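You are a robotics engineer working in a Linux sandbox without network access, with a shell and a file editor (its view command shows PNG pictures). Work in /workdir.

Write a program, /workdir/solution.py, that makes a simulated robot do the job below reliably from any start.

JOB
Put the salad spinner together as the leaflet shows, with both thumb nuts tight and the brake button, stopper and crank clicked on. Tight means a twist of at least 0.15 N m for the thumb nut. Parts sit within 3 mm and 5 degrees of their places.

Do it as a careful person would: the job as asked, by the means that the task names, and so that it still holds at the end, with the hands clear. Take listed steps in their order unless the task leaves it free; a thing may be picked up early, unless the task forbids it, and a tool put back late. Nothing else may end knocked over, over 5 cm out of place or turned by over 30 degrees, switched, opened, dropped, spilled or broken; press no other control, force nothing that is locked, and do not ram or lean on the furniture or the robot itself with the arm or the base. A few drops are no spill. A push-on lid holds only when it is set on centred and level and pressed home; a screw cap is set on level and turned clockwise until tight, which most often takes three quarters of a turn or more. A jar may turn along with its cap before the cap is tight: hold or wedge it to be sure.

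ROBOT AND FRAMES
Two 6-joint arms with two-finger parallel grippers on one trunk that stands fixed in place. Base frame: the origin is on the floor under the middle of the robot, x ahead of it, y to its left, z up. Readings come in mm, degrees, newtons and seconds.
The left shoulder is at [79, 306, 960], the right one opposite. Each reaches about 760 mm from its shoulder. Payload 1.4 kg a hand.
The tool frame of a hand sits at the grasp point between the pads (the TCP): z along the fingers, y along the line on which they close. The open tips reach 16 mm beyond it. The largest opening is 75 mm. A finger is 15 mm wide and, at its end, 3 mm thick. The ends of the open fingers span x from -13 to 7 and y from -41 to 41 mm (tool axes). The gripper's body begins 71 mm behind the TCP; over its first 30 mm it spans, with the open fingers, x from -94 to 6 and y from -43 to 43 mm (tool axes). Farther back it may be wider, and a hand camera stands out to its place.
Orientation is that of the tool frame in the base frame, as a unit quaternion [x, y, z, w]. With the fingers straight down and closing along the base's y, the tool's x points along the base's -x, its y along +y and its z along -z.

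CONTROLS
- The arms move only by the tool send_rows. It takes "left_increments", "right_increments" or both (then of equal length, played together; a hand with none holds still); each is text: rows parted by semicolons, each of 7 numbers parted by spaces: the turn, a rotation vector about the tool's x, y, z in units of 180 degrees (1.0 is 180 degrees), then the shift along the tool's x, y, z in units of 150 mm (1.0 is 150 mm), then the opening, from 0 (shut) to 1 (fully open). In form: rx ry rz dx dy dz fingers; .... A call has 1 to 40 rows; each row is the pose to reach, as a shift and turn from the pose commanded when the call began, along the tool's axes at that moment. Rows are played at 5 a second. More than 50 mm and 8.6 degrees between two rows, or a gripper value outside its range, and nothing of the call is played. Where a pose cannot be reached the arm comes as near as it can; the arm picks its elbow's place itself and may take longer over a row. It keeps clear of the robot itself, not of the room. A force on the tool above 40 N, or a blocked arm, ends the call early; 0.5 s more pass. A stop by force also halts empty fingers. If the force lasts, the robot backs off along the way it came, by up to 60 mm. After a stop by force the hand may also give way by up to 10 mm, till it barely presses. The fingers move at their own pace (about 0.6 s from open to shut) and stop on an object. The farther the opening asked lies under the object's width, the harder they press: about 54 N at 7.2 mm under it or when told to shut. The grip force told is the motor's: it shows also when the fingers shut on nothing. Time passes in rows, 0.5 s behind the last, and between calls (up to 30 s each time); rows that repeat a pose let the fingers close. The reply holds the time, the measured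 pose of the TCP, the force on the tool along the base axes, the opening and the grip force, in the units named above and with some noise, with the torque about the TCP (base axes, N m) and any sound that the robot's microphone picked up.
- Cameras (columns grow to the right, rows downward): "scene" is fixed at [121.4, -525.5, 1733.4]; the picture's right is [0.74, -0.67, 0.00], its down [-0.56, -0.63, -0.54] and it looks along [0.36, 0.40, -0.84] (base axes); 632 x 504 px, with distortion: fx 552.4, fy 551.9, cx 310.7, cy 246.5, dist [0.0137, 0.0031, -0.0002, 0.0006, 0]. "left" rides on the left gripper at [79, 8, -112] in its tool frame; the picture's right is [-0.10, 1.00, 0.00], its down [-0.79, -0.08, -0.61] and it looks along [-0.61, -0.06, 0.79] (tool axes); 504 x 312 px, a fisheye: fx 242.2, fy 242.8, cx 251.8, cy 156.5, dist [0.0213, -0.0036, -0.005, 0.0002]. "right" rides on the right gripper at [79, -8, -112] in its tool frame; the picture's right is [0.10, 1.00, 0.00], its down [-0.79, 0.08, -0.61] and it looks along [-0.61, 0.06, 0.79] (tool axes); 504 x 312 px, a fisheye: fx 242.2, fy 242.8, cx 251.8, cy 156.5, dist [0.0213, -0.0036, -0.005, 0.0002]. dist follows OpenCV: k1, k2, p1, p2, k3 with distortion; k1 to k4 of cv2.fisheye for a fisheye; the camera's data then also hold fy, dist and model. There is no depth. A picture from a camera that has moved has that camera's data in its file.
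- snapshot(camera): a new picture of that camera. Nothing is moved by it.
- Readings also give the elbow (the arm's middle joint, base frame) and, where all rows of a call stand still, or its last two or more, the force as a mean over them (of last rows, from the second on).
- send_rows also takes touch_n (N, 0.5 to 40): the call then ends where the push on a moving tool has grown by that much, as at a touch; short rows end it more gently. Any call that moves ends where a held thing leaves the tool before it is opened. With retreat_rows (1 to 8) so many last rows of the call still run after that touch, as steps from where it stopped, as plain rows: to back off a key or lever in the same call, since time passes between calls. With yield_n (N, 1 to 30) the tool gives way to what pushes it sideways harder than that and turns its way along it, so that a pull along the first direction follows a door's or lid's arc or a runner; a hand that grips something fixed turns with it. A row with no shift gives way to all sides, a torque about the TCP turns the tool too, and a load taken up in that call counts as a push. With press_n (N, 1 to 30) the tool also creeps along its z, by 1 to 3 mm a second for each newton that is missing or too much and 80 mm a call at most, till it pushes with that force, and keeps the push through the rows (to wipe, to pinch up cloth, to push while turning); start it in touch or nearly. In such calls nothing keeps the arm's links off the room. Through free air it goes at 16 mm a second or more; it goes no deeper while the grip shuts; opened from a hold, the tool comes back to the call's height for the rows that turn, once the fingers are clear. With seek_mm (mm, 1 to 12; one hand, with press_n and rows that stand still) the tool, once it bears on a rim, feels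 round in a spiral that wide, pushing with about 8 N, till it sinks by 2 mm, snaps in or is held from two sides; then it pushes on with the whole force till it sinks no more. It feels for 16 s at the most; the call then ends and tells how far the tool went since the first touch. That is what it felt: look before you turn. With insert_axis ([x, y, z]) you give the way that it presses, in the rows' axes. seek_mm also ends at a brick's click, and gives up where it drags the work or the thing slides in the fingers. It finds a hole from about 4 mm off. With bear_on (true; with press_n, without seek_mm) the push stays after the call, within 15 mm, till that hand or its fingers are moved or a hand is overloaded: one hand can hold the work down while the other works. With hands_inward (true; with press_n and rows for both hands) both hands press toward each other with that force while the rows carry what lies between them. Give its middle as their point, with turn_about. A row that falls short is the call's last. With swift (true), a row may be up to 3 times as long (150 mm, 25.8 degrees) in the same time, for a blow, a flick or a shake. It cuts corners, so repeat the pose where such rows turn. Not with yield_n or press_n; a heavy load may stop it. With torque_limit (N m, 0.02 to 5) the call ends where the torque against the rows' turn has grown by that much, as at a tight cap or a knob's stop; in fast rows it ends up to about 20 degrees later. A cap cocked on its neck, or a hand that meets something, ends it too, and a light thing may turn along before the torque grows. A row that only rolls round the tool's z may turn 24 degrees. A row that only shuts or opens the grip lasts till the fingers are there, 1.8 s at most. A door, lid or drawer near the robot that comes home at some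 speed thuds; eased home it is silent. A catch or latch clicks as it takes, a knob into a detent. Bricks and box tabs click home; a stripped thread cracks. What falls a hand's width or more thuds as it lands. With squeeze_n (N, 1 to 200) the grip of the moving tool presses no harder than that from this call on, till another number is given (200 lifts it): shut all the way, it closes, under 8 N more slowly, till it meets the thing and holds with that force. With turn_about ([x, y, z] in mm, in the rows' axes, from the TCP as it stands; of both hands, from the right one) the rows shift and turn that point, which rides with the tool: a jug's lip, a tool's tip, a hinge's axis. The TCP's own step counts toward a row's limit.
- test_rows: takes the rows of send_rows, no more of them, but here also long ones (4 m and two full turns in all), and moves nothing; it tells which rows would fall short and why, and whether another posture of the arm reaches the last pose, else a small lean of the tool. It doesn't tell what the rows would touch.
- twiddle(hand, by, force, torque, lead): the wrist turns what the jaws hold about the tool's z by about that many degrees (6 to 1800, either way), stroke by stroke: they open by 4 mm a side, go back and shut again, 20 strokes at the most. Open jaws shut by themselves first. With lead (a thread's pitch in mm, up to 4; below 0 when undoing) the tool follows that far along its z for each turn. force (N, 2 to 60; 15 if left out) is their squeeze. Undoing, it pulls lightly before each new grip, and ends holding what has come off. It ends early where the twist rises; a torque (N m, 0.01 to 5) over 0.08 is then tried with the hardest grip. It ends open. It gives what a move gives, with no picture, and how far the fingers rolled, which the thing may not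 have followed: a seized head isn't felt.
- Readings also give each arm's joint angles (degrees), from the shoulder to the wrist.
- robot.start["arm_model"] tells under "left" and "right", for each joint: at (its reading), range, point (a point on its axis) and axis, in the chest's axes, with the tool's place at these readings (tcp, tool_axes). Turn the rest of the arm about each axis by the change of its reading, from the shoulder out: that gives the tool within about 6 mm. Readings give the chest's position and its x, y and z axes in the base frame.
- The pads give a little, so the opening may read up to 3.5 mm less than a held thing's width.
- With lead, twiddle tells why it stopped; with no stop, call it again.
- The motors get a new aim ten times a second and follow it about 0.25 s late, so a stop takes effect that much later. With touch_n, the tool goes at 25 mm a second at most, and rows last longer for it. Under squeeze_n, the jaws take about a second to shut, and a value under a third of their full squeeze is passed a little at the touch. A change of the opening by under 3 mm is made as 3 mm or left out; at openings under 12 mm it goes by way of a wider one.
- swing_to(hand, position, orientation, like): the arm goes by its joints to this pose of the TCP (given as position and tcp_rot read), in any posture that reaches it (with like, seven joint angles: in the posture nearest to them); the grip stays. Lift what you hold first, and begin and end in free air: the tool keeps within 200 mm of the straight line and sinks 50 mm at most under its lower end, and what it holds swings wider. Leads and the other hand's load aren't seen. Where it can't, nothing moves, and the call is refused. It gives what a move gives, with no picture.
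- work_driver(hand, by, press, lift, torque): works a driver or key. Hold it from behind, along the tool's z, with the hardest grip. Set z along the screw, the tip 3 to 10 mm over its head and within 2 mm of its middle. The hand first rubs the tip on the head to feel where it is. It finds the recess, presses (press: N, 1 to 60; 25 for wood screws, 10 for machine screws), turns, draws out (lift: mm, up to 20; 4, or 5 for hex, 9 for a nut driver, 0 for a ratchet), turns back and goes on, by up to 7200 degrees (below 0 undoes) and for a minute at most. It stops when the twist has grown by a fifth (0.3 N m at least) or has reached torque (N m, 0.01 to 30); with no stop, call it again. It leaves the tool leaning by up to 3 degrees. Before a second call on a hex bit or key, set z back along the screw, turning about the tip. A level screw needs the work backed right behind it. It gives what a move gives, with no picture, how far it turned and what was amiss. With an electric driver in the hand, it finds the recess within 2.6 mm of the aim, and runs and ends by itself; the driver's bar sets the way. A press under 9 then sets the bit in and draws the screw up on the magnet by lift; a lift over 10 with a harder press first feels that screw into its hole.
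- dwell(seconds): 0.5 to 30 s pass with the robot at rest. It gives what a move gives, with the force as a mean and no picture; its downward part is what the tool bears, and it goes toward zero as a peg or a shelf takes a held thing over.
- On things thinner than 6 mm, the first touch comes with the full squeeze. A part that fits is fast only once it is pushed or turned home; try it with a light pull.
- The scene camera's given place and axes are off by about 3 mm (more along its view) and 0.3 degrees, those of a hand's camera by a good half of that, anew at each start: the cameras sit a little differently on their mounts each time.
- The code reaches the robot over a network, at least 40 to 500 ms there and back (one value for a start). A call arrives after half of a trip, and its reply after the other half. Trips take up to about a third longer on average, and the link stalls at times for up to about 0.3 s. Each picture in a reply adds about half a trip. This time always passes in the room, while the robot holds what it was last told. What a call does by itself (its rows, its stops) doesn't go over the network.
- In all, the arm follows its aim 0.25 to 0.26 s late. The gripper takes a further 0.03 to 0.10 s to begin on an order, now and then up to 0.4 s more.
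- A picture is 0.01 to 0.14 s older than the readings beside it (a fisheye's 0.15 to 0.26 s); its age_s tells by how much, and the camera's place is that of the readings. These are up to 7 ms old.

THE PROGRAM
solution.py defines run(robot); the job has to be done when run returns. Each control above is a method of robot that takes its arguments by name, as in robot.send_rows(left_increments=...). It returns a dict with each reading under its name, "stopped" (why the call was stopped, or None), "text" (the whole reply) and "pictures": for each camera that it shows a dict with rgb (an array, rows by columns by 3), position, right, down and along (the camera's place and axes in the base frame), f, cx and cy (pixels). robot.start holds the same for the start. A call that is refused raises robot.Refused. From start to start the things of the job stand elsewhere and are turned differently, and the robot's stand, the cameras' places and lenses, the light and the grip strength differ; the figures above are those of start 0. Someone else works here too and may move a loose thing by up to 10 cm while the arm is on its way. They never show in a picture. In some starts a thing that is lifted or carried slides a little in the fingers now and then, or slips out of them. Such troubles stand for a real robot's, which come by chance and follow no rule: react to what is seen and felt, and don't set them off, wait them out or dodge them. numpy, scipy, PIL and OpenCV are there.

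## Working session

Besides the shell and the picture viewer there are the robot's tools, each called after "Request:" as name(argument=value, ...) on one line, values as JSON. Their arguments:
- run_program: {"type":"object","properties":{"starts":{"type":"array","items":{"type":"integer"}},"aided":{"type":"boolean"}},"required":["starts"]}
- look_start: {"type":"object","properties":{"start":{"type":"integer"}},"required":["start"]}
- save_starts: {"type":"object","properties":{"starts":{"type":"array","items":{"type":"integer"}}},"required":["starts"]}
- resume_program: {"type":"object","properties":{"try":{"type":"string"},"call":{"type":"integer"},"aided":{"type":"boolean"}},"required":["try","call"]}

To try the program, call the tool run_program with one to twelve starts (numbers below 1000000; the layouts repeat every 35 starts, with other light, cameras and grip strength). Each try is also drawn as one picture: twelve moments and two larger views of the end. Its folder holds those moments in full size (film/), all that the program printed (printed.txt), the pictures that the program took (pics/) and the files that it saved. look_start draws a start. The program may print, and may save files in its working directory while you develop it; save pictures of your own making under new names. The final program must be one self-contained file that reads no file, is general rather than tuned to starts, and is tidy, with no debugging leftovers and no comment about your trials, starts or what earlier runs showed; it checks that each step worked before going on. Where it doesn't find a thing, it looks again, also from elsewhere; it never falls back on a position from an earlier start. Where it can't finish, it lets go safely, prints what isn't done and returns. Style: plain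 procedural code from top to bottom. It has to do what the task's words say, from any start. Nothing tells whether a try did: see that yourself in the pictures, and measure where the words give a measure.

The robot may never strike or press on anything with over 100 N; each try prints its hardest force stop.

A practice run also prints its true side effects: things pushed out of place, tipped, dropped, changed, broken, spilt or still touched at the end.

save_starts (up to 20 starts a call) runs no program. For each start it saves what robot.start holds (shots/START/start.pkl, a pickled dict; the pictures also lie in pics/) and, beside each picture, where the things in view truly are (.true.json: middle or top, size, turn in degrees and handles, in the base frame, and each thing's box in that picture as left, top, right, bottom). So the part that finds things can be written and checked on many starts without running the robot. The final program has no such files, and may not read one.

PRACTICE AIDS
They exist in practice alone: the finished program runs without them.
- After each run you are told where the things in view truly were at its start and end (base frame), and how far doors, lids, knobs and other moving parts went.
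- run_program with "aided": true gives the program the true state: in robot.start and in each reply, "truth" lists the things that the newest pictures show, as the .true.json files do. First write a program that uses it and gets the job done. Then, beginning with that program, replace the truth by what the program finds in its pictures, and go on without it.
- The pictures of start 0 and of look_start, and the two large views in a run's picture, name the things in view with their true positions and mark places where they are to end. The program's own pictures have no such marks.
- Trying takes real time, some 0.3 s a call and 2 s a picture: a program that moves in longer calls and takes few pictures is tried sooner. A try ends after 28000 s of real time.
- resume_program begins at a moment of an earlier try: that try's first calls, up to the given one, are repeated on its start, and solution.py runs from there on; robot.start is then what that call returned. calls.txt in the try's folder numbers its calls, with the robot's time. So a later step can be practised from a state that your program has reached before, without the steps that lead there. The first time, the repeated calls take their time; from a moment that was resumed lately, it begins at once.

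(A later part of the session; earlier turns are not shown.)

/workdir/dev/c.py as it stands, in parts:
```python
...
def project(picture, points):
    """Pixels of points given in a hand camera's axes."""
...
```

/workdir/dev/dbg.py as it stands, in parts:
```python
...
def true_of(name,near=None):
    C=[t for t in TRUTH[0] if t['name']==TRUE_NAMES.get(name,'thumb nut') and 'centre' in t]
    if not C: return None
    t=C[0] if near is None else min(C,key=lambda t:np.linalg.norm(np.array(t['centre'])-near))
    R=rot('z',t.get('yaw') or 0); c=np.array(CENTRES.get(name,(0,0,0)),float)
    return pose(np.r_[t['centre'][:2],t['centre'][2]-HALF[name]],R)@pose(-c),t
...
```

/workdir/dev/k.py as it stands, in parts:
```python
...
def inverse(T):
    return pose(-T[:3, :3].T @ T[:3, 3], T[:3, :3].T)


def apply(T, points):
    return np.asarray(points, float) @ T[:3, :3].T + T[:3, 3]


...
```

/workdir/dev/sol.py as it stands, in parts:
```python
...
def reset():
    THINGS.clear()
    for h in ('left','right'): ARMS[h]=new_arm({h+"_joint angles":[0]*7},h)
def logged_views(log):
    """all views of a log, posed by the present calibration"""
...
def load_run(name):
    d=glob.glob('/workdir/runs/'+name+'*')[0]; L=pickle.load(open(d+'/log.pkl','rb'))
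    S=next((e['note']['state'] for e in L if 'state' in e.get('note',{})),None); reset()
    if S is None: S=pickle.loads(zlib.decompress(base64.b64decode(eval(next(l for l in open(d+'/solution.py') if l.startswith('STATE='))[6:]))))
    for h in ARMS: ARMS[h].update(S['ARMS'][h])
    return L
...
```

```bash
cd /workdir/dev; cat j1.py j2.py
```

```text
# ---------------------------------------------------------------- the survey

SIDE = {"left": ("cover", "basket", "drive gear", "idler gear", "pinion"),
        "right": ("lid", "crank", "button", "stopper", "first nut", "second nut", "spring")}


def outlooks(hand):
    """Poses high over the table that between them show all of it on this hand's side."""
    poses = []
    for inward, radius, height, tilt in ((0, 310, 260, 5), (38, 380, 250, 10), (33, 520, 230, 30), (0, 450, 230, 20),
                                         (0, 230, 220, -10), (50, 290, 210, -10), (-28, 350, 230, 10)):
        heading = -inward * np.sign(ARM_BASE[hand][1])
        point = np.r_[ARM_BASE[hand][:2], TABLE + height] + radius * rot("z", heading)[:, 0]
        poses.append(raised(hand, pose(point, hand_axes(heading, tilt)), 0))
    return poses


def note_large_things(view, sightings):
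    """Adds what a picture shows of the large things to the sightings, and calibrates the arms by them."""
    for name in ["bowl"] + [name for name in SIDE[view["side"]] if name in LARGE]:
        seen = sight(view, name)
        if seen and np.sqrt(np.diag(seen["covariance"])[:5]).max() < 3 and (name != "basket" or seen["quality"] > 0.8):
            seen["in camera"] = inverse(view["camera"]) @ seen["pose"]
            sightings.append(seen)
        elif seen and name not in THINGS:
            THINGS[name] = upright(seen["pose"], PARTS[name]["levels"][0])
    if sightings:
        calibrate(sightings)


def glimpses(views, name):
    """Where patches of a large thing's colour lie that could be a part of it, the nearest first."""
    points = []
    for view in views:
        for point, area in patches(view, PARTS[name]["colour"], TABLE + 40):
            if area > 0.3 * PARTS[name]["area"] and point[0] < 700 and abs(point[1] - ARM_BASE[view["side"]][1]) < 500:
                points += [point] * (stands_free(name, point) and all(math.dist(point, other) > 50 for other in points))
    return sorted(points, key=np.linalg.norm)


def survey_side(robot, hand, sightings):
    """Finds the large things on one side and learns the arm's errors by looking at them from several ways."""
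    views, main, side = [], SIDE[hand][0], np.sign(ARM_BASE[hand][1])

    def look_from(T, height):
        travel(robot, hand, raised(hand, T, height), height)
        views.append(look(robot, hand))
        note_large_things(views[-1], sightings)

    for T in outlooks(hand):
        if len(views) < 3 or main not in THINGS or ("bowl" not in THINGS and not glimpses(views, "bowl")):
            look_from(T, CRUISE)
    for name in (main, "bowl"):
        for point in glimpses(views, name)[:5]:
            for turn in (0, 40):
                if name not in THINGS:
                    look_from(viewpoint(hand, point, turn * side, 10, 300), CRUISE)
    for name, turn, tilt, distance in (("bowl", 0, 10, 300), ("bowl", 50, 0, 280), ("bowl", -40, 25, 260), (main, -55, 0, 250),
                                       (main, 0, 30, 200), (main, 55, 10, 220), (main, 0, -10, 260)):
        if name in THINGS:
            point = apply(THINGS[name], PARTS[name]["seed"]) + UP * (30 if name == "bowl" else 0)
            look_from(viewpoint(hand, point, turn * side, tilt, distance, [name]), TABLE + 140)
    park(robot, hand)
    if sum(seen["view"]["side"] == hand for seen in sightings) < 4:
        raise Trouble("the %s hand saw too little of the %s and the bowl" % (hand, main))
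    ARMS[hand]["calibrated"] = True
    return views


def map_ground(views):
    """Tells bare table from the trays, and both from all else, by their tints."""
    tints = []
    for view in views:
        eye = view["camera"][:3, 3]
        distance = np.linalg.norm(GRID - eye, axis=2)
        shown = (map_at(view, pixel_lines(view)[1].astype(float), GRID) > 0.9) & (distance < 520)
        scene = [(PARTS[name]["bulk"], shifted(T, -eye)) for name, T in THINGS.items()]
        shown[shown] = first_hits(scene, ((GRID - eye) / distance[..., None])[shown])[2] < 0
        red, green, blue = cv2.split(np.log(cv2.GaussianBlur(view["image"], (0, 0), 1) + 8))
        tints.append(np.ma.masked_array([map_at(view, tint, GRID) for tint in (red + blue - 2 * green, red - blue)], [~shown] * 2))
    tints = np.ma.median(np.ma.array(tints), axis=0)
    from_bowl = np.linalg.norm((GRID - THINGS["bowl"][:3, 3])[..., :2], axis=2)
    purple, warm = (tints - np.ma.median(tints[:, from_bowl < 130], axis=1)[:, None, None]).filled(9.0)
    table = ndimage.median_filter((np.abs(purple) < 0.06) & (np.abs(warm) < 0.2) | (from_bowl < 90), 5)
    tray = ndimage.binary_opening((np.abs(purple - 0.14) < 0.08) & (np.abs(warm - 0.05) < 0.2), np.ones((3, 3)))
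    gap, nearest = ndimage.distance_transform_edt(~(ndimage.binary_opening(table, np.ones((3, 3))) | tray), 5.0, return_indices=True)
    GROUND.update(tray=tray[tuple(nearest)], known=ndimage.binary_fill_holes(gap < 18), room=ndimage.distance_transform_edt(table, 5.0))


def likely_places(views, name):
    """The poses at which the views show a thing, those with the most to bear them out first."""
    found = [seen for view in views for seen in search_picture(view, name)]
    support = [seen["quality"] + sum(other["quality"] - 0.5 for other in found if apart(other["pose"], seen["pose"]) < 12) for seen in found]
    places = []
    for k in np.argsort(support)[::-1]:
        if all(apart(found[k]["pose"], T) > 12 for T in places):
            places.append(found[k]["pose"])
            if name=='spring': print('  candidate %.2f'%support[k],found[k]['pose'][:3,3].round(),error(name,found[k]['pose']))  #D
    return places


def close_look(robot, name, turn=0.0, tilt=10.0, distance=220.0, hand=None):
    """Looks at a thing from nearby and notes where it is. Returns how far that is from where it was, or None if it doesn't show."""
    point = apply(THINGS[name], (0, -20, 60) if name == "bowl" else PARTS[name]["seed"])
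    hand = hand or ("left" if point[1] > 0 else "right")
    go(robot, hand, viewpoint(hand, point, turn, tilt, distance, [name, "basket"] if name == "bowl" else [name]))
    seen = sight(look(robot, hand), name)
    print('  look',name,hand,seen and ('q%.2f'%seen['quality'],difference(seen['pose'],THINGS[name]).round(1),error(name,seen['pose'])))  #D
    if seen is None:
        return None
    shift = apart(seen["pose"], THINGS[name])
    note_place(name, seen["pose"])
    return shift


def confirm(robot, name, T):
    """Whether looks from two sides agree that the thing stands at T."""
    THINGS[name] = upright(T)
    for turn, tilt, most in ((-25, 15, 15), (25, 15, 5)):
        shift = close_look(robot, name, turn, tilt, 260 if name in LARGE else 190)
        if shift is None or shift > most:
            del THINGS[name]
            return False
    return True


def seek(robot, name):
    """Looks all over the table for a thing."""
    last = THINGS.pop(name, None)
    for hand in sorted(ARMS, key=lambda hand: name not in SIDE[hand]):
        for T in outlooks(hand):
            go(robot, hand, T)
            if any(confirm(robot, name, place) for place in likely_places([look(robot, hand)], name)[:3]):
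                if last is not None and not PARTS[name]["marker"]:
                    THINGS[name] = pose(THINGS[name][:3, 3], last[:3, :3])
                return
    raise Trouble("the %s wasn't found" % name)


def locate(robot, name, hand=None):
    """Makes sure where a thing is now."""
    if name not in THINGS:
        return seek(robot, name)
    for turn, tilt, distance in ((0, 10, 220), (40, 10, 280), (-40, 20, 260), (0, 5, 320), (20, 25, 220)):
        shift = close_look(robot, name, turn, tilt, distance + 20 * (name == "bowl"), hand)
        if shift is not None and shift < 10:
            return None
    if name in ASSEMBLY and len(ASSEMBLY) > 1:
        raise Trouble("the %s doesn't show" % name)
    return seek(robot, name)


def survey(robot):
    """Calibrates both arms, maps the table and finds the parts."""
    THINGS.clear()
    GROUND.clear()
    for hand in ARMS:
        ARMS[hand].update(errors=np.zeros(16), calibrated=False, opening=1.0)
        swing(robot, hand, joints_for(hand, rest_pose(hand)))
    sightings = []
    views = survey_side(robot, "right", sightings) + survey_side(robot, "left", sightings)
    if "bowl" not in THINGS:
        seek(robot, "bowl")
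    map_ground([pose_view(view) for view in views])
    for hand, names in SIDE.items():
        for name in names:
            if name not in THINGS:
                places = likely_places([view for view in views if view["side"] == hand or name == "spring"], name)
                if name == "spring":
                    any(confirm(robot, name, place) for place in places[:5])
                elif places:
                    THINGS[name] = upright(places[0])
    for name in SIDE["left"] + SIDE["right"]:
        if name not in THINGS:
            seek(robot, name)
    GROUND["front"] = min(THINGS["bowl"][0, 3], sorted(T[0, 3] for T in THINGS.values())[1])
    # The parts with hexagons lie square to the cover on their tray.
    for name in ("basket", "pinion", "drive gear"):
        THINGS[name] = pose(THINGS[name][:3, 3], THINGS["cover"][:3, :3])


# ---------------------------------------------------------------- putting it together

def seat(base, point, entry, turns=range(0, 360, 15), forces=(0, 2, 4), top=None):
    """A part's place on its base. The two meet at the height entry over it; forces work the part down from there.

    A part that has to click is pushed at the height top over its origin.
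    """
    return {"base": base, "poses": np.array([pose(point, rot("z", turn)) for turn in turns]), "entry": entry,
            "forces": forces, "top": top}


CLICKED = set()
HEXAGON = range(0, 360, 60)
SEATS = {
    "basket": seat("bowl", (0, 0, 10), 14, HEXAGON),
    "lid": seat("bowl", (0, 0, 94.3), 14, [0]),
    "pinion": seat("lid", (0, 0, 0), 10.5, HEXAGON),
    "idler gear": seat("lid", IDLER + (0,), 10),
    "drive gear": seat("lid", DRIVE + (0,), 10, HEXAGON),
    "cover": seat("lid", (0, 0, 0), 27, [0]),
    "first nut": seat("lid", STUDS[0] + (11,), 5, forces=(0, 2, 3)),
    "second nut": seat("lid", STUDS[1] + (11,), 5, forces=(0, 2, 3)),
    "spring": seat("lid", WELL + (2,), 16, forces=(0, 1)),
    "button": seat("lid", WELL + (9,), 10, top=21),
    "stopper": seat("lid", PORT + (1,), 7, top=20),
    "crank": seat("lid", DRIVE + (21.5,), 10.5, HEXAGON, top=15),
}


def site_costs(sites):
    """How awkward the whole job is with the bowl at each of these poses, or turned a little from it."""
    total = np.zeros(len(sites))
    for name, place in SEATS.items():
        if name not in LARGE:
            total += np.maximum(0, 155 - np.linalg.norm((sites - THINGS[name])[:, :2, 3], axis=1)) / 2.5
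        poses = place["poses"][::max(1, len(place["poses"]) // 8)]
        poses = poses if place["base"] == "bowl" else SEATS["lid"]["poses"] @ poses
        slips = np.array([pose(axes=rot("z", turn)) for turn in ((-9, 9) if len(poses) == 1 else (0,))])
        goals = (sites[:, None] @ slips)[:, :, None] @ poses
        costs = [carry_costs(hand, name, grip_options(hand, name), goals).min((2, 3), initial=80.0) for hand in ARMS]
        total += np.min(costs, 0).max(1) * (2 if "nut" in name else 1)
    return total


def free_sites():
    """Poses for the bowl on bare table, clear of the parts and no nearer to the table's edge than they are."""
    here, points = THINGS["bowl"][:3, 3], GRID[::4, ::4].reshape(-1, 3)
    others = {name: apply(T, PARTS[name]["seed"]) for name, T in THINGS.items() if name != "bowl"}
    points = [point for point in points if ground_at("room", point) > 82 and GROUND["front"] <= point[0] < here[0] + 30 and abs(point[1] - here[1]) < 130
              and all(math.dist(point[:2], other[:2]) > 108 + PARTS[name]["radius"] for name, other in others.items())]
    points = sorted(points, key=lambda point: max(math.dist(point[:2], base[:2]) for base in ARM_BASE.values()))[:14]
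    return np.array([pose(np.r_[point[:2], here[2]], rot("z", turn)) for point in points + [here] for turn in range(0, 360, 15)])


def place_bowl(robot):
    """Stands the bowl where both hands can work on it, unless it is well placed as it is."""
    for _ in range(3):
        locate(robot, "bowl")
        sites = free_sites()
        costs = site_costs(np.concatenate([[THINGS["bowl"]], sites]))
        print('sites',len(sites),'now %.0f best %.0f'%(costs[0],costs.min()),THINGS['bowl'][:2,3].round(),round(bearing(THINGS['bowl'][:3,0])))  #D
        if costs[0] < costs.min() + 15:
            return
        plan = plan_carry("bowl", sites, costs[1:] - costs.min())
        if costs[0] < costs.min() + plan["cost"] + 8:
            return
        print('  to',plan['goal'][:2,3].round(),round(bearing(plan['goal'][:3,0])))  #D
        hand = plan["hand"]
        pick(robot, "bowl", plan)
        held = ARMS[hand]["held"]
        way = bowl_way(hand, held["origin"], plan["goal"], plan["hold"])
        if way is None:
            raise Trouble("the bowl can't be taken to its place")
        play(robot, hand, leading(hand, paced(hand, way, 16.0)))
        held["origin"] = plan["goal"]
        see_held(look(robot, hand))
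        set_down(robot, hand, plan["goal"])


def note_base(view, base, place):
    """Notes where a base is, most exactly at a place on it. Returns whether it showed."""
    seen = sight(view, base)
    print('  base',base,seen and ('q%.2f'%seen['quality'],difference(seen['pose'],THINGS[base]).round(1),error(base,seen['pose'])))  #D
    if seen:
        note_place(base, upright(seen["pose"] @ place) @ inverse(place))
    return seen is not None


def hover(robot, hand, base, place, height):
    """Holds the part so high over its place on the base and looks at both."""
    for _ in range(3):
        goal = THINGS[base] @ place
        T = shifted(goal @ inverse(in_hand(hand)), UP * height)
        (move if apart(T, aim(hand)) < 20 else go)(robot, hand, T)
        view = look(robot, hand)
        see_held(view)
        if ARMS[hand]["held"]["name"] == "lid" or not note_base(view, base, place) or apart(THINGS[base] @ place, goal) < 8:
            return


def greatest_push(hand, T):
    """How hard the hand can push down at T before its soft joints give too far."""
    q = straight(hand, T, T)[0]
    give = difference(forward(hand, pushing(hand, q, 1.0)), forward(hand, q))
    return min(27.0, 104 / np.linalg.norm(give[:3]), 17.3 / np.linalg.norm(give[3:]))


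def click_home(robot, hand, goal):
    """Pushes ever harder till the part clicks."""
    most = greatest_push(hand, goal @ inverse(in_hand(hand)))
    for force in list(np.arange(8, most - 1, 4)) + [most]:
        if "snap" not in ARMS[hand]["heard"]:
            press(robot, hand, goal, force)
    press(robot, hand, goal, 0, count=3)


def push_home(robot, name):
    """Pushes a part that stands in its place with the shut fingers. Returns whether it clicked."""
    point, options = apply(THINGS[name], UP * SEATS[name]["top"]), []
    for hand in ARMS:
        for heading in bearing(point - ARM_BASE[hand]) + np.arange(-60, 61, 15):
            for tilt in (-6, 0, 6, 12, 18, 24, 30):
                T = grip_pose(point, hand_axes(heading, tilt))
                if joints_for(hand, T) is not None:
                    cost = reach_cost(hand, name, T) + crowding(hand, shifted(T, UP * 8), 0, ()) + (tilt / 16) ** 2
                    options.append((cost - greatest_push(hand, T), hand, inverse(THINGS[name]) @ T))
    if not options:
        raise Trouble("the %s is out of reach" % name)
    _, hand, hold = min(options, key=lambda option: option[0])
    ARMS[hand].update(opening=0.0, heard="")
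    go(robot, hand, shifted(THINGS[name] @ hold, UP * 30))
    note_base(look(robot, hand), "lid", inverse(THINGS["lid"]) @ THINGS[name])
    print('  push',name,hand,'most %.0f'%greatest_push(hand,THINGS[name]@hold))  #D
    lower(robot, hand, THINGS[name] @ hold, 3.0)
    click_home(robot, hand, THINGS[name] @ hold)
    lift(robot, hand, 45)
    return "snap" in ARMS[hand]["heard"]


# Shifts along and across the hand's heading, to try where a part sticks; and turns, to find a hexagon's fit.
SHIFTS = [(0, 0), (0, 0), (2.5, 0), (-2.5, 0), (0, 2.2), (0, -2.2), (5, 0), (-5, 0), (3, 2.5), (-3, -2.5), (3, -2.5), (-3, 2.5)]
TURNS = [(0, 0, turn) for turn in (0, 15, -15, 30)]


def insert(robot, hand, name, place):
    """Puts the held part in its place, trying a little differently each time it sticks. Returns the place that it took."""
    spec = SEATS[name]
    base, entry = spec["base"], spec["entry"]
    tries = [shift + (0,) for shift in SHIFTS]
    if name == "pinion":
        tries = TURNS + tries[2:6] + TURNS[1:]
    hover(robot, hand, base, place, max(headroom(name), entry + 30))
    for along, across, turn in tries:
        tried = place @ pose(axes=rot("z", turn))
        hover(robot, hand, base, tried, entry + 14)
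        goal = shifted(THINGS[base] @ tried, rot("z", bearing(aim(hand)[:3, 1]) - 90) @ (along, across, 0))
        lower(robot, hand, shifted(goal, UP * entry), 4.5)
        height = push_down(robot, hand, goal, spec["forces"])
        if name == "lid":
            rub(robot, hand, goal, 4.0)
            height = push_down(robot, hand, goal, spec["forces"][1:])
        print('  insert',name,'try',along,across,turn,'height %.1f'%height)  #D
        # Fingertips that reach below a part touch down first, and leave it the last bit to slide.
        overhang = np.clip(1 - apply(inverse(in_hand(hand)), FINGERTIPS)[:, 2].min(), 0, 3)
        if -6 < height < min(3.5, entry / 2) + overhang:
            if spec["top"]:
                click_home(robot, hand, goal)
            return tried
        relax(robot, hand)
        lift(robot, hand, entry + 14 - height, 6.0)
    raise Trouble("the %s won't go into its place" % name)


def shows_in_place(robot, name):
    """Whether a part that was put in is seen in its place, from one side or another."""
    base = SEATS[name]["base"]
    for turn, tilt in ((0, 5), (45, 15), (-45, 15)):
        point = apply(THINGS[name], PARTS[name]["seed"])
        hand = "left" if point[1] > 0 else "right"
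        ARMS[hand]["opening"] = 1.0
        go(robot, hand, viewpoint(hand, point, turn, tilt, 220 if name in LARGE else 180, ASSEMBLY))
        view = look(robot, hand)
        based = name == "lid" or note_base(view, base, inverse(THINGS[base]) @ THINGS[name])
        seen = sighting(view, name, THINGS[name], leeway(view, name, 3.0), (6, 4, 3, 2, 2))
        miss = difference(seen["pose"], THINGS[name])
        print('  check',name,hand,based,'q%.2f'%seen['quality'],miss.round(1),relative(name))  #D
        if based and seen["quality"] > 0.45 and np.linalg.norm(miss[:3]) < 5 and np.linalg.norm(miss[3:]) < 4:
            return True
    return False


def put_in(robot, name):
    """Fetches a part and puts it in its place."""
    base, poses = SEATS[name]["base"], SEATS[name]["poses"]
    bowl_open = base == "bowl" and ("lid" not in THINGS or apart(THINGS["lid"], THINGS["bowl"]) > 150)
    if bowl_open:
        locate(robot, "bowl")
    locate(robot, name)
    plan = plan_carry(name, THINGS[base] @ poses)
    hand, place = plan["hand"], inverse(THINGS[base]) @ plan["goal"]
    if name == "lid" and bowl_open:
        # The held lid hides the bowl, so the empty hand looks at it from where it will hold the lid.
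        ARMS[hand]["opening"] = 1.0
        go(robot, hand, shifted(plan["goal"] @ plan["hold"], UP * 30))
        view = look(robot, hand)
        if not any([note_base(view, other, np.eye(4)) for other in ("bowl", "basket")]):
            raise Trouble("the bowl doesn't show")
    pick(robot, name, plan)
    ARMS[hand]["heard"] = ""
    place = insert(robot, hand, name, place)
    if "snap" in ARMS[hand]["heard"]:
        CLICKED.add(name)
    release(robot, hand)
    THINGS[name] = THINGS[base] @ place
    ASSEMBLY.append(name)


def fit_part(robot, name):
    """Puts a part in its place and makes sure that it is there: by its click, else by looking."""
    if name not in ASSEMBLY:
        put_in(robot, name)
    if SEATS[name]["top"] and (name in CLICKED or push_home(robot, name)):
        return
    if not shows_in_place(robot, name):
        ASSEMBLY.remove(name)
        raise Trouble("the %s doesn't show in its place" % name)
    if SEATS[name]["top"]:
        raise Trouble("the %s didn't click" % name)
    if name == "lid":
        locate(robot, "lid")
        ASSEMBLY.remove("basket")
        del THINGS["basket"]


def plan_stroke(hand, point):
    """The longest clockwise stroke about an upright axis: its worth, the hand's tilt, and its headings."""
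    best, headings = (-math.inf, 0, []), bearing(point - ARM_BASE[hand]) + np.arange(90, -91, -5)
    for tilt in (2, 10, 18, 26, 34):
        labels, count = ndimage.label(strain(hand, np.array([grip_pose(point, hand_axes(heading, tilt)) for heading in headings])) < 7)
        for label in range(1, count + 1):
            best = max(best, (5 * np.sum(labels == label) - 2.5 * tilt, tilt, list(headings[labels == label])))
    return best


def twist(hand):
    return ARMS[hand]["reply"][hand + "_ft_torque"][2]


def turn_nut(robot, hand, point, tilt, headings):
    """One stroke, pushing down so that the bowl stays put. Returns how far it turned, and whether the nut is tight."""
    arm = ARMS[hand]
    way = [straight(hand, T, T)[0] - arm["sag"] for T in (grip_pose(point, hand_axes(heading, tilt)) for heading in headings)]
    rows, done, firm = leading(hand, way), 0, 0
    while done < len(way) - 1:
        ahead = min(len(way) - 1, done + (1 if firm else 5))
        part = rows[done + 1:ahead + 1]
        play(robot, hand, [pushing(hand, q, 20 if firm else 12) for q in part + part[-1:] * 2])
        done = ahead
        print('    turn',5*done,'M',arm['reply'][hand+'_ft_torque'],'F',arm['reply'][hand+'_force'],'lag %.1f'%(read_joints(hand)-arm['command'])[5])  #D
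        firm = firm + 1 if twist(hand) > 0.17 else 0
        if (firm > 1 and twist(hand) > 0.34) or (firm > 6 and twist(hand) > 0.27):
            return 5 * done, True
    return 5 * done, False


def tighten(robot, name):
    """Screws a nut down, stroke by stroke."""
    stud = SEATS[name]["poses"][0][:3, 3] * (1, 1, 0)
    hand = max(ARMS, key=lambda hand: plan_stroke(hand, apply(THINGS["lid"], stud + UP * 30))[0] + 10 * (hand == "right"))
    arm, turned = ARMS[hand], 0.0
    arm["opening"] = 38 / 75
    while turned < 4000:
        tips = stud + UP * (19.5 + max(4.8, 11 - turned / 360))
        _, tilt, headings = plan_stroke(hand, apply(THINGS["lid"], tips))
        if len(headings) < 5:
            raise Trouble("the %s is out of reach" % name)
        first = hand_axes(headings[0], tilt)
        if turned == 0:
            go(robot, hand, shifted(grip_pose(apply(THINGS["lid"], tips), first), UP * 30))
        else:
            back = [grip_pose(apply(THINGS["lid"], tips + UP * 3), hand_axes(heading, tilt)) for heading in headings[::-2] if heading > last]
            play(robot, hand, leading(hand, [straight(hand, T, T)[0] - arm["sag"] for T in back + [shifted(grip_pose(apply(THINGS["lid"], tips), first), UP * 3)]]))
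        note_base(look(robot, hand), "lid", pose(stud))
        print('  stroke',hand,'tilt',tilt,5*len(headings)-5,relative(name))  #D
        point = apply(THINGS["lid"], tips)
        T = grip_pose(point, first)
        if turned == 0:
            move(robot, hand, T, 8.0)
        arrive(robot, hand, straight(hand, T, T)[0], 2.0)
        set_fingers(robot, hand, 0, 4)
        if abs(finger_gap(hand) - 24) > 4:
            raise Trouble("the %s isn't on its stud" % name)
        angle, tight = turn_nut(robot, hand, point, tilt, headings)
        turned, last = turned + angle, headings[0] - angle
        relax(robot, hand)
        set_fingers(robot, hand, 38, 3)
        if tight:
            print('  tight after',turned)  #D
            THINGS[name] = THINGS["lid"] @ pose(stud + UP * 4.8)
            return lift(robot, hand, 45)
    raise Trouble("the %s doesn't get tight" % name)


# ---------------------------------------------------------------- the job

def recover(robot):
    """After a trouble: frees the hands, and puts down what they still hold."""
    for hand, arm in ARMS.items():
        if np.linalg.norm((aim(hand) - rest_pose(hand))[:3, 3]) < 40 and not arm["stopped"] and not arm["held"]:
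            continue
        relax(robot, hand)
        if arm["held"] and not in_grip(hand):
            THINGS[arm["held"]["name"]] = upright(held_pose(hand), arm["held"]["origin"][2, 3])
            arm["held"] = None
        if not arm["held"]:
            set_fingers(robot, hand, max(finger_gap(hand) + 12, 30))
        lift(robot, hand, 45)
        if arm["stopped"]:
            swing(robot, hand, arm["command"])
        if arm["held"]:
            set_down(robot, hand, free_spot(hand))


def persist(robot, action, *arguments):
    """Does a step, starting it afresh after a trouble. Returns whether it got done."""
    for attempt in range(6):
        try:
            if attempt:
                recover(robot)
            action(robot, *arguments)
            return True
        except (Trouble, robot.Refused) as trouble:
            print("trouble: %s" % trouble)
    return False


def clear_hands(robot):
    recover(robot)
    for hand in ARMS:
        park(robot, hand)


def job_steps():
    steps = [("find the parts", survey), ("place the bowl", place_bowl)]
    for name in SEATS:
        steps.append(("fit the " + name, fit_part, name))
        if "nut" in name:
            steps.append(("tighten the " + name, tighten, name))
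    return steps


def run(robot):
    ARMS.update({hand: new_arm(robot.start, hand) for hand in ARM_BASE})
    steps = job_steps()
    while steps and persist(robot, *steps[0][1:]):
        steps.pop(0)
    if not persist(robot, clear_hands):
        steps.append(("take the hands away",))
    print("not done: " + ", ".join(step[0] for step in steps) if steps else "the salad spinner is put together")
```

```bash
cd /workdir/dev; cat dbg.py r1.py sol.py bench.py res.py sm.py sm2.py pics.py ov.py rep.py
```

```text
import pickle, time, copy, traceback, base64, zlib
np.set_printoptions(precision=2, suppress=True, linewidth=200, legacy='1.25')
class Rec:
    """development wrapper: logs every call"""
    def __init__(s,robot):
        s.r=robot; s.Refused=robot.Refused; s.start=robot.start; s.log=[dict(name='start',args={},reply=robot.start)]; s.truth={}; s.take(robot.start)
    def take(s,rep):
        if rep.get('pictures') and 'truth' in rep: TRUTH[0]=rep['truth']
        for t in rep.get('truth',[]):
            n=t['name']
            if n=='thumb nut':
                old=[k for k in ('nutA','nutB') if k in s.truth]
                d=[np.linalg.norm(np.array(s.truth[k]['centre'])-t['centre']) for k in old]
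                n=old[int(np.argmin(d))] if old and (len(old)==2 or min(d)<30) else ('nutA','nutB')[len(old)]
            s.truth[n]=t
    def __getattr__(s,n):
        f=getattr(s.r,n)
        def g(**k):
            rep=f(**k); s.log.append(dict(name=n,args=k,reply=rep))
            if n=='snapshot': s.log[-1]['pre']=copy.deepcopy(dict(THINGS=THINGS,ASSEMBLY=ASSEMBLY,held=ARMS[k['camera']]['held'],stack=[x.name for x in traceback.extract_stack()[-6:-2]]))
            s.take(rep); CALL[0]=len(s.log)-1+s.log[0].get('first',0)
            if rep.get('stopped') or rep.get('heard'): print('  !!',rep.get('stopped'),rep.get('heard'))
            return rep
        return g
    def note(s,**k): s.log[-1].setdefault('note',{}).update(k)
    def mark(s,tag):
        s.note(state=copy.deepcopy({k:globals()[k] for k in STATE_NAMES}),tag=tag,truth=copy.deepcopy(s.truth)); print('==',tag,'call',len(s.log)-1+s.log[0].get('first',0),'t',max((a['reply'] or {}).get('time',0) for a in ARMS.values()))
    def save(s):
        if not getattr(builtins,'REPLAY',False): pickle.dump(s.log,open('log.pkl','wb'))
STATE_NAMES=['ARMS','THINGS','GROUND','ASSEMBLY','DONE','CLICKED']; DONE={}; TRUTH=[[]]
DEBUG=[]
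def robot_debug(view,name,quality):
    if DEBUG: DEBUG[0](view,name,quality)
TRUE_NAMES={'bowl':'spinner bowl','basket':'spinner basket','lid':'spinner lid','pinion':'yellow pinion','idler gear':'blue idler gear','drive gear':'white drive gear','cover':'gear cover','spring':'brake spring','crank':'crank wheel','button':'brake button','stopper':'rinse stopper','left tray':'first spinner tray','right tray':'second spinner tray'}
CENTRES={'bowl':(0,-6.3,0),'lid':(0,-6.3,-11),'cover':(27,0,0)}
def versus(robot,names=None):
    out=[]
    for n,T in THINGS.items():
        if names and n not in names: continue
        c=apply(T,CENTRES.get(n,(0,0,0)))
        C=[robot.truth[k] for k in ([TRUE_NAMES[n]] if n in TRUE_NAMES else ['nutA','nutB']) if k in robot.truth]
        if not C: out.append(n+' ?'); continue
        t=min(C,key=lambda t:np.linalg.norm(np.array(t['centre'])-c))
        out.append('%s %s%s'%(n,(c-np.r_[t['centre'][:2],t['foot_top_z'][0]]).round(1),' y%.1f'%wrap(bearing(T[:3,0])-t.get('yaw',0)) if PARTS[n]['marker'] or 'tray' in n else ''))
    print('vs truth:','; '.join(out))
import builtins,sys
OUT=[]; CALL=[0]
def print(*a,**k):
    OUT.append('%4d '%CALL[0]+' '.join(str(x) for x in a).replace('array','').replace("'",''))
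    if getattr(builtins,'ECHO',False): builtins.print(*a)
def finish(robot):
    robot.save()
    if not getattr(builtins,'REPLAY',False): open('out.txt','w').write('\n'.join(OUT)+'\n')
    builtins.print(OUT[-1][-400:])

def resume(robot):
    robot=Rec(robot); S=pickle.loads(zlib.decompress(base64.b64decode(STATE)))
    for k in STATE_NAMES: globals()[k].clear(); (globals()[k].extend if k=='ASSEMBLY' else globals()[k].update)(S.get(k,{}))
    robot.log[0]['first']=S['FIRST']; robot.truth=S['TRUTH']; robot.take(robot.start)
    return robot
def tell(robot,*names):
    for n in names:
        t=robot.truth.get(TRUE_NAMES.get(n,n))
        if t: print('  true',n,t['centre'],'yaw',t.get('yaw'),'tilt',t.get('tilt'),t['foot_top_z'])

def true_of(name,near=None):
    C=[t for t in TRUTH[0] if t['name']==TRUE_NAMES.get(name,'thumb nut') and 'centre' in t]
    if not C: return None
    t=C[0] if near is None else min(C,key=lambda t:np.linalg.norm(np.array(t['centre'])-near))
    R=rot('z',t.get('yaw') or 0); c=np.array(CENTRES.get(name,(0,0,0)),float)
    return pose(np.r_[t['centre'][:2],t['centre'][2]-HALF[name]],R)@pose(-c),t
HALF={'bowl':50.5,'basket':47.5,'lid':14,'pinion':5,'idler gear':5,'drive gear':16,'cover':9,'spring':13,'first nut':14,'second nut':14,'crank':17.5,'button':10.5,'stopper':10}
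def error(name,T):
    r=true_of(name,T[:3,3])
    if r is None: return ''
    return 'E[%.1f %.1f %.1f y%.0f t%.0f]'%(*(T-r[0])[:3,3],wrap(bearing(T[:3,0])-bearing(r[0][:3,0])) if PARTS[name]['marker'] or name in('pinion','basket') else 0,r[1].get('tilt') or 0)
def relative(name):
    b=true_of(SEATS[name]['base']); r=b and true_of(name,apply(b[0],SEATS[name]['poses'][0][:3,3]))
    if not r: return ''
    D=inverse(b[0])@r[0]
    return 'R[%.1f %.1f %.1f y%.0f t%.0f]'%(*(D[:3,3]-SEATS[name]['poses'][0][:3,3]),bearing(D[:3,0]),r[1].get('tilt') or 0)
def run(robot):
    robot = resume(robot) if 'STATE' in globals() else Rec(robot)
    try:
        if 'STATE' not in globals(): ARMS.update({hand: new_arm(robot.start, hand) for hand in ARM_BASE})
        for k,(text,*step) in enumerate(job_steps()):
            if k<DONE.get('n',0): continue
            if not persist(robot,*step): persist(robot,clear_hands); raise Trouble(text)
            if k==0: versus(robot)
            DONE['n']=k+1; robot.mark(text.split('the ')[1]+'T'*text.startswith('tight'))
            if text==globals().get('LAST'): break
        persist(robot,clear_hands)
        print('all done; troubles:',[l[:70] for l in OUT if 'trouble:' in l][:5])
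    except Exception as e:
        print(traceback.format_exc()[-1500:]); print('FAILED',repr(e))
    finish(robot)
import os,sys
D=os.path.dirname(os.path.abspath(__file__))
import glob
for f in ['k.py','c.py','s.py','f.py','p.py','m.py','v.py','g.py','h.py']+sorted(os.path.basename(x) for x in glob.glob(D+'/j*.py'))+['dbg.py']:
    exec(compile(open(D+'/'+f).read(),f,'exec'))
del print
for h in ('left','right'): ARMS[h]=new_arm({h+"_joint angles":[0]*7},h)
_s=open(D+'/lib.py').read(); exec(_s[_s.index('def draw'):_s.index('def rectify')])
builtins.REPLAY=True
class Replay:
    class Refused(Exception): pass
    def __init__(s,path,first=0):
        s.log=pickle.load(open(glob.glob('/workdir/runs/'+path)[0]+'/log.pkl','rb')); s.i=first; s.start=s.log[first]['reply']
    def __getattr__(s,n):
        def f(**k):
            s.i+=1
            if s.i>=len(s.log) or s.log[s.i]['name']!=n: raise EOFError('replay diverged at %d: %s'%(s.i,n))
            return s.log[s.i]['reply']
        return f
def reset():
    THINGS.clear()
    for h in ('left','right'): ARMS[h]=new_arm({h+"_joint angles":[0]*7},h)
def logged_views(log):
    """all views of a log, posed by the present calibration"""
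    V=[]; gap={}
    for i,e in enumerate(log):
        for h in ARMS: gap[h]=e['reply'].get(h+'_finger_gap',gap.get(h))
        if e['name']=='snapshot':
            h=e['args']['camera']; p=e['reply']['pictures'][h]
            V.append(pose_view(dict(picture=p,image=balanced(p['rgb']),side=h,joints=solve_joints(h,camera_pose(p)@inverse(MOUNT[h])),gap=gap[h],call=i,truth=e['reply'].get('truth'))))
    return V
def true_pose(robot,n):
    t=robot.truth[TRUE_NAMES[n]]; R=rot('z',t['yaw']); return pose(np.r_[t['centre'][:2],t['foot_top_z'][0]],R)@pose(-np.array(CENTRES.get(n,(0,0,0)),float))
def load_run(name):
    d=glob.glob('/workdir/runs/'+name+'*')[0]; L=pickle.load(open(d+'/log.pkl','rb'))
    S=next((e['note']['state'] for e in L if 'state' in e.get('note',{})),None); reset()
    if S is None: S=pickle.loads(zlib.decompress(base64.b64decode(eval(next(l for l in open(d+'/solution.py') if l.startswith('STATE='))[6:]))))
    for h in ARMS: ARMS[h].update(S['ARMS'][h])
    return L
def truth_pose(view,n):
    t=min((t for t in view['truth'] if t['name']==TRUE_NAMES.get(n,'thumb nut')),key=lambda t:np.linalg.norm(t['centre']-view['tool'][:3,3]),default=None)
    return t and pose(np.r_[t['centre'][:2],t['foot_top_z'][0]],rot('z',t['yaw']))@pose(-np.array(CENTRES.get(n,(0,0,0)),float))
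from sol import *
def states(run):
    """views of a run, each with the program's state before it"""
    for d in sorted(glob.glob('/workdir/runs/'+run+'*')):
        try: L=load_run(d.split('/')[-1])
        except Exception: continue
        for v in logged_views(L):
            pre=L[v['call']].get('pre')
            if pre is None or not ARMS['left']['calibrated']: continue
            THINGS.clear(); THINGS.update(copy.deepcopy(pre['THINGS'])); ASSEMBLY[:]=pre['ASSEMBLY']
            for h in ARMS: ARMS[h]['held']=None
            ARMS[v['side']]['held']=copy.deepcopy(pre['held']); ARMS[v['side']]['reply']={v['side']+'_finger_gap':v['gap']}
            TRUTH[0]=v['truth'] or []; v['stack']=pre['stack']; v['run']=d.split('/')[-1]; v['call']+=L[0].get('first',0)
            yield v
"""res.py RUN TAG : writes st.py holding the state marked TAG in that run, prints the call number"""
import sys,glob,pickle,zlib,base64
d=glob.glob('/workdir/runs/'+sys.argv[1]+'*')[0]
L=pickle.load(open(d+'/log.pkl','rb'))
for i,e in enumerate(L):
    n=e.get('note',{})
    if n.get('tag')==sys.argv[2]:
        S=n['state']; first=L[0].get('first',0)
        for a in S['ARMS'].values(): a['reply']={k:v for k,v in a['reply'].items() if k not in('pictures','truth','text')}
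        S['FIRST']=first+i; S['TRUTH']=n.get('truth',{})
        open('/workdir/dev/st.py','w').write('STATE=%r\n'%base64.b64encode(zlib.compress(pickle.dumps(S))))
        print(d.split('/')[-1],'call',first+i)
"""sm.py RUN... : one line per part"""
import sys,glob,re
for d in sorted(sum((glob.glob('/workdir/runs/'+a+'*') for a in sys.argv[1:]),[])):
    try: T=open(d+'/out.txt').read().split('\n')
    except Exception: continue
    print('#####',d.split('/')[-1]); cur=[]; E=lambda l:[float(x) for x in re.search(r'E\[(\S+) (\S+) (\S+)',l).groups()] if 'E[' in l else None
    held=None; prev=''; lastlook=None
    for l in T:
        w=l[5:].split()
        if not w: continue
        if w[0]=='plan': cur.append('%s c%s t%s'%(re.search(r'(left|right)',l).group(1)[0],re.search(r'cost (\S+)',l).group(1),w[-1])); picked=False
        elif w[0]=='pick': lastlook=E(l)
        elif w[0]=='lowered' and not picked: picked=True; cur.append('low%s'%re.search(r'\[(.*?)\]',l).group(1).split()[2])
        elif w[0]=='held': held=E(l); hq=re.search(r'q(\d\.\d+)',l).group(1); rel=None
        elif w[0]=='base': base=E(l)
        elif w[0]=='insert':
            cur.append('q%s rel(%s) h%s'%(hq,' '.join('%.1f'%(a-b) for a,b in zip(held,base)) if held and base else '',w[-1]) if not cur[-1].startswith(('q','h')) else 'h'+w[-1])
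        elif w[0]=='check': cur.append('chk '+re.search(r'(True|False) q\S+',l).group(0).replace('True ','')+' '+','.join(re.search(r'\[(.*?)\]',l).group(1).split()[:3])+' '+(re.search(r'R\[.*\]',l) or [''])[0])
        elif w[0] in('push','trouble:','FAILED') or (w[0]=='!!' and 'snap' not in l): cur.append('<'+l.strip()[:70]+'>')
        elif w[0]=='==':
            if cur and len(cur)>0: print(' '.join(w[1:-4])[:10].ljust(10),w[-3],' '.join(cur)[:330])
            cur=[]
    if cur: print('...',' '.join(cur)[:400])
"""sm2.py RUN: only the lines that are out of the ordinary"""
import subprocess,sys,re
for l in subprocess.run(['python3','sm.py']+sys.argv[1:],capture_output=True,text=True).stdout.split('\n'):
    lows=[float(x) for x in re.findall(r'low(-?\d+\.?\d*)',l)]
    if l.startswith('#') or '<' in l or l.count(' h')>1 or l.count('chk')>1 or any(x<-2.5 or x>2 for x in lows): print(l[:int(300)])
import sys,glob,cv2,numpy as np
d=glob.glob('/workdir/runs/'+sys.argv[1]+'*')[0]; sel=eval(sys.argv[2]); cols=int(sys.argv[3]) if len(sys.argv)>3 else 3
F=sorted(f for f in glob.glob(d+'/pics/*.png') if not f.split('/')[-1].startswith('000'))
F=F[sel] if isinstance(sel,slice) else [f for f in F if int(f.split('/')[-1].split('_')[0]) in sel]
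box=eval(sys.argv[4]) if len(sys.argv)>4 else (0,0,504,240,1)
I=[]
for f in F:
    im=cv2.imread(f)[box[1]:box[3],box[0]:box[2]][::-1,::-1].copy(); im=cv2.resize(im,None,fx=box[4],fy=box[4],interpolation=cv2.INTER_CUBIC); cv2.putText(im,f.split('/')[-1][:5],(2,12),0,.45,(0,255,255)); I.append(im)
while len(I)%cols: I.append(I[0]*0)
cv2.imwrite('/tmp/a.png',np.vstack([np.hstack(I[i:i+cols]) for i in range(0,len(I),cols)]))
"""ov.py RUN calls name [zoom] : crops of the snapshots at these calls, with the model drawn at the true pose (relative to the calibrated camera)"""
from sol import *
L=load_run(sys.argv[1]); f=L[0].get('first',0); calls=eval(sys.argv[2]); name=sys.argv[3]; z=float(sys.argv[4]) if len(sys.argv)>4 else 3; half=int(sys.argv[5]) if len(sys.argv)>5 else 55
V=[v for v in logged_views(L) if v['call']+f in calls]; I=[]
for v in V:
    TRUTH[0]=v['truth']; r=true_of(name,v['tool'][:3,3])
    c=project(v['picture'],apply(inverse(v['camera']),apply(r[0],PARTS[name]['seed']))) if r else np.array([252,146])
    x0=int(np.clip(c[0]-half,0,504-2*half)); y0=int(np.clip(c[1]-half,0,312-2*half))
    im=cv2.resize(v['picture']['rgb'][y0:y0+2*half,x0:x0+2*half,::-1],None,fx=z,fy=z,interpolation=cv2.INTER_CUBIC)
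    if r and len(sys.argv)>6:
        e=visible_edges(v['picture'],PARTS[name]['solids'],inverse(v['camera'])@r[0],v['hand'])
        for p in e['pixel']: cv2.circle(im,tuple(np.round((p-[x0,y0]+.5)*z-.5).astype(int)),1,(0,0,255),-1)
    im=im[::-1,::-1].copy(); cv2.putText(im,str(v['call']+f),(2,12),0,.45,(0,255,255)); I.append(im)
cols=4
while len(I)%cols: I.append(I[0]*0)
cv2.imwrite('/tmp/a.png',np.vstack([np.hstack(I[i:i+cols]) for i in range(0,len(I),cols)]))
from sol import *
d=glob.glob('/workdir/runs/'+sys.argv[1]+'*')[0]; L=pickle.load(open(d+'/log.pkl','rb')); f=L[0].get('first',0)
for i in range(int(sys.argv[2])-f,min(len(L),int(sys.argv[3])+1-f)):
    e=L[i]; r=e['reply']; n=e.get('note',{})
    if e['name']=='snapshot': continue
    h=n.get('hand') or e['args'].get('hand') or ('left' if 'left_increments' in e['args'] else 'right')
    extra=[l for l in r['text'].split('\n') if not l.startswith(('left_','right_','time','chest'))]
    print(i+f,e['name'][:5],'q',joints_of(r,h).round(1),'q-cmd',(joints_of(r,h)-n['cmd']).round(1) if 'cmd' in n else '','p',r[h+'_position'],'F',r[h+'_force'],'M',r[h+'_ft_torque'],'gap',r[h+'_finger_gap'],*extra)
```

```bash
cd /workdir/dev; ls ../runs | tail -30; grep -n "spring" ../runs/038_start41/out.txt | head -40; ls ../runs/038_start41/pics | wc -l; ls /workdir; ls /workdir/shots | head -50
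```

```text
023_start33
024_start33
025_start33
026_start33
027_start33
028_start33
029_start33
030_start33
031_start33
032_start33
033_start33
034_start33
035_start31
035_start33
035_start9
036_start0
036_start11
036_start22
036_start31
036_start33
036_start9
037_start0
038_start35
038_start41
038_start43
038_start48
038_start53
038_start54
038_start57
038_start64
6:  56   look spring right (q0.58, ([4.1, 1.9, 0. , 0. , 0. , 0. ]), E[4.7 1.4 0.0 y0 t0])
7:  58   look spring right None
8:  61   look spring left None
9:  64   look spring right None
10:  67   look spring left None
11:  70   look spring right None
13:  76   look spring right (q0.51, ([-1.6, -2.1, -0. ,  0. , -0. ,  0. ]), E[13.5 7.3 -0.0 y0 t0])
14:  78   look spring right None
16:  86   look spring right None
17: 105 trouble: the spring wasnt found
23: 164   look spring right None
24: 166   look spring right None
25: 168   look spring right None
26: 170   look spring right None
27: 173   look spring left None
30: 178   look spring right None
31: 180   look spring right (q0.56, ([-0.4,  5.5, -0. , -0. , -0. , -0. ]), E[12.4 7.0 0.0 y0 t0])
32: 182   look spring right None
34: 186   look spring right (q0.51, ([-3. , -1.4, -0. ,  0. , -0. ,  0. ]), E[13.5 7.0 -0.0 y0 t0])
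35: 188   look spring right (q0.51, ([-0.4, -7.5, -0. ,  0. , -0. ,  0. ]), E[13.2 -0.5 -0.0 y0 t0])
38: 208   look spring right None
39: 210   look spring right None
40: 219 trouble: the spring wasnt found
47: 278   look spring right (q0.51, ([-5.8,  0.1, -0. , -0. , -0. ,  0. ]), E[-4.7 -0.1 -0.0 y0 t0])
48: 280   look spring right None
49: 282   look spring right (q0.51, ([-12.1,  -2.4,  -0. ,   0. ,  -0. ,  -0. ]), E[-137.5 18.5 -4.0 y0 t0])
50: 284   look spring right None
51: 286   look spring right None
52: 289   look spring left None
53: 292   look spring right None
55: 298   look spring right None
57: 306   look spring right None
58: 325 trouble: the spring wasnt found
65: 384   look spring right None
66: 386   look spring right (q0.56, ([-2. ,  1.7, -0. ,  0. , -0. , -0. ]), E[0.1 -0.8 -0.0 y0 t0])
67: 388   look spring right None
68: 390   look spring right None
69: 393   look spring left None
70: 396   look spring right (q0.62, ([-48.6, -62.2,   4. ,  -0. ,  -0. ,   0. ]), E[-1.3 0.0 -0.0 y0 t0])
72: 402   look spring right (q0.51, ([-3.9, -0.1, -0. , -0. , -0. ,  0. ]), E[12.4 8.2 -0.0 y0 t0])
598
__pycache__
dev
pics
runs
shots
solution.py
start0
tab.py
0
1
10
11
12
13
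14
15
16
17
18
19
2
20
21
22
23
24
25
26
27
28
29
3
30
31
32
33
34
35
36
37
38
39
4
5
6
7
8
9
```

```bash
cd /workdir/dev; cat > t40.py <<'E'
from sol import *
import sys
# gallery of all views of a run where the spring is in the picture within 330 mm
I=[]
for run in sys.argv[1].split(','):
    d=glob.glob('/workdir/runs/'+run+'*')[0]
    L=pickle.load(open(d+'/log.pkl','rb'))
    try: L=load_run(run)
    except Exception: reset()
    n=0
    for v in logged_views(L):
        TRUTH[0]=v['truth'] or []; r=true_of('spring')
        if not r or r[0][2,3]>760: continue
        t=r[1]; box=t.get('box') or t.get('boxes')
        c3=apply(inverse(v['camera']),apply(r[0],(0,0,13)))
        if np.linalg.norm(c3)>float(sys.argv[2]): continue
        c=project(v['picture'],c3)
        if not(20<c[0]<484 and 15<c[1]<230): continue
        half=40; x0=int(np.clip(c[0]-half,0,504-2*half)); y0=int(np.clip(c[1]-half,0,312-2*half))
        im=cv2.resize(v['picture']['rgb'][y0:y0+2*half,x0:x0+2*half,::-1],None,fx=2.5,fy=2.5,interpolation=cv2.INTER_CUBIC)[::-1,::-1].copy()
        cv2.putText(im,'%s:%d d%d'%(run[-2:],v['call'],np.linalg.norm(c3)),(2,12),0,.45,(0,255,255)); I.append(im); n+=1
        if n>=int(sys.argv[3]): break
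cols=7
while len(I)%cols: I.append(I[0]*0)
cv2.imwrite('/tmp/a.png',np.vstack([np.hstack(I[i:i+cols]) for i in range(0,len(I),cols)]))
E
python3 t40.py 038_start41,038_start35,038_start57,038_start48,038_start53 400 7
```

```text
(no output)
```

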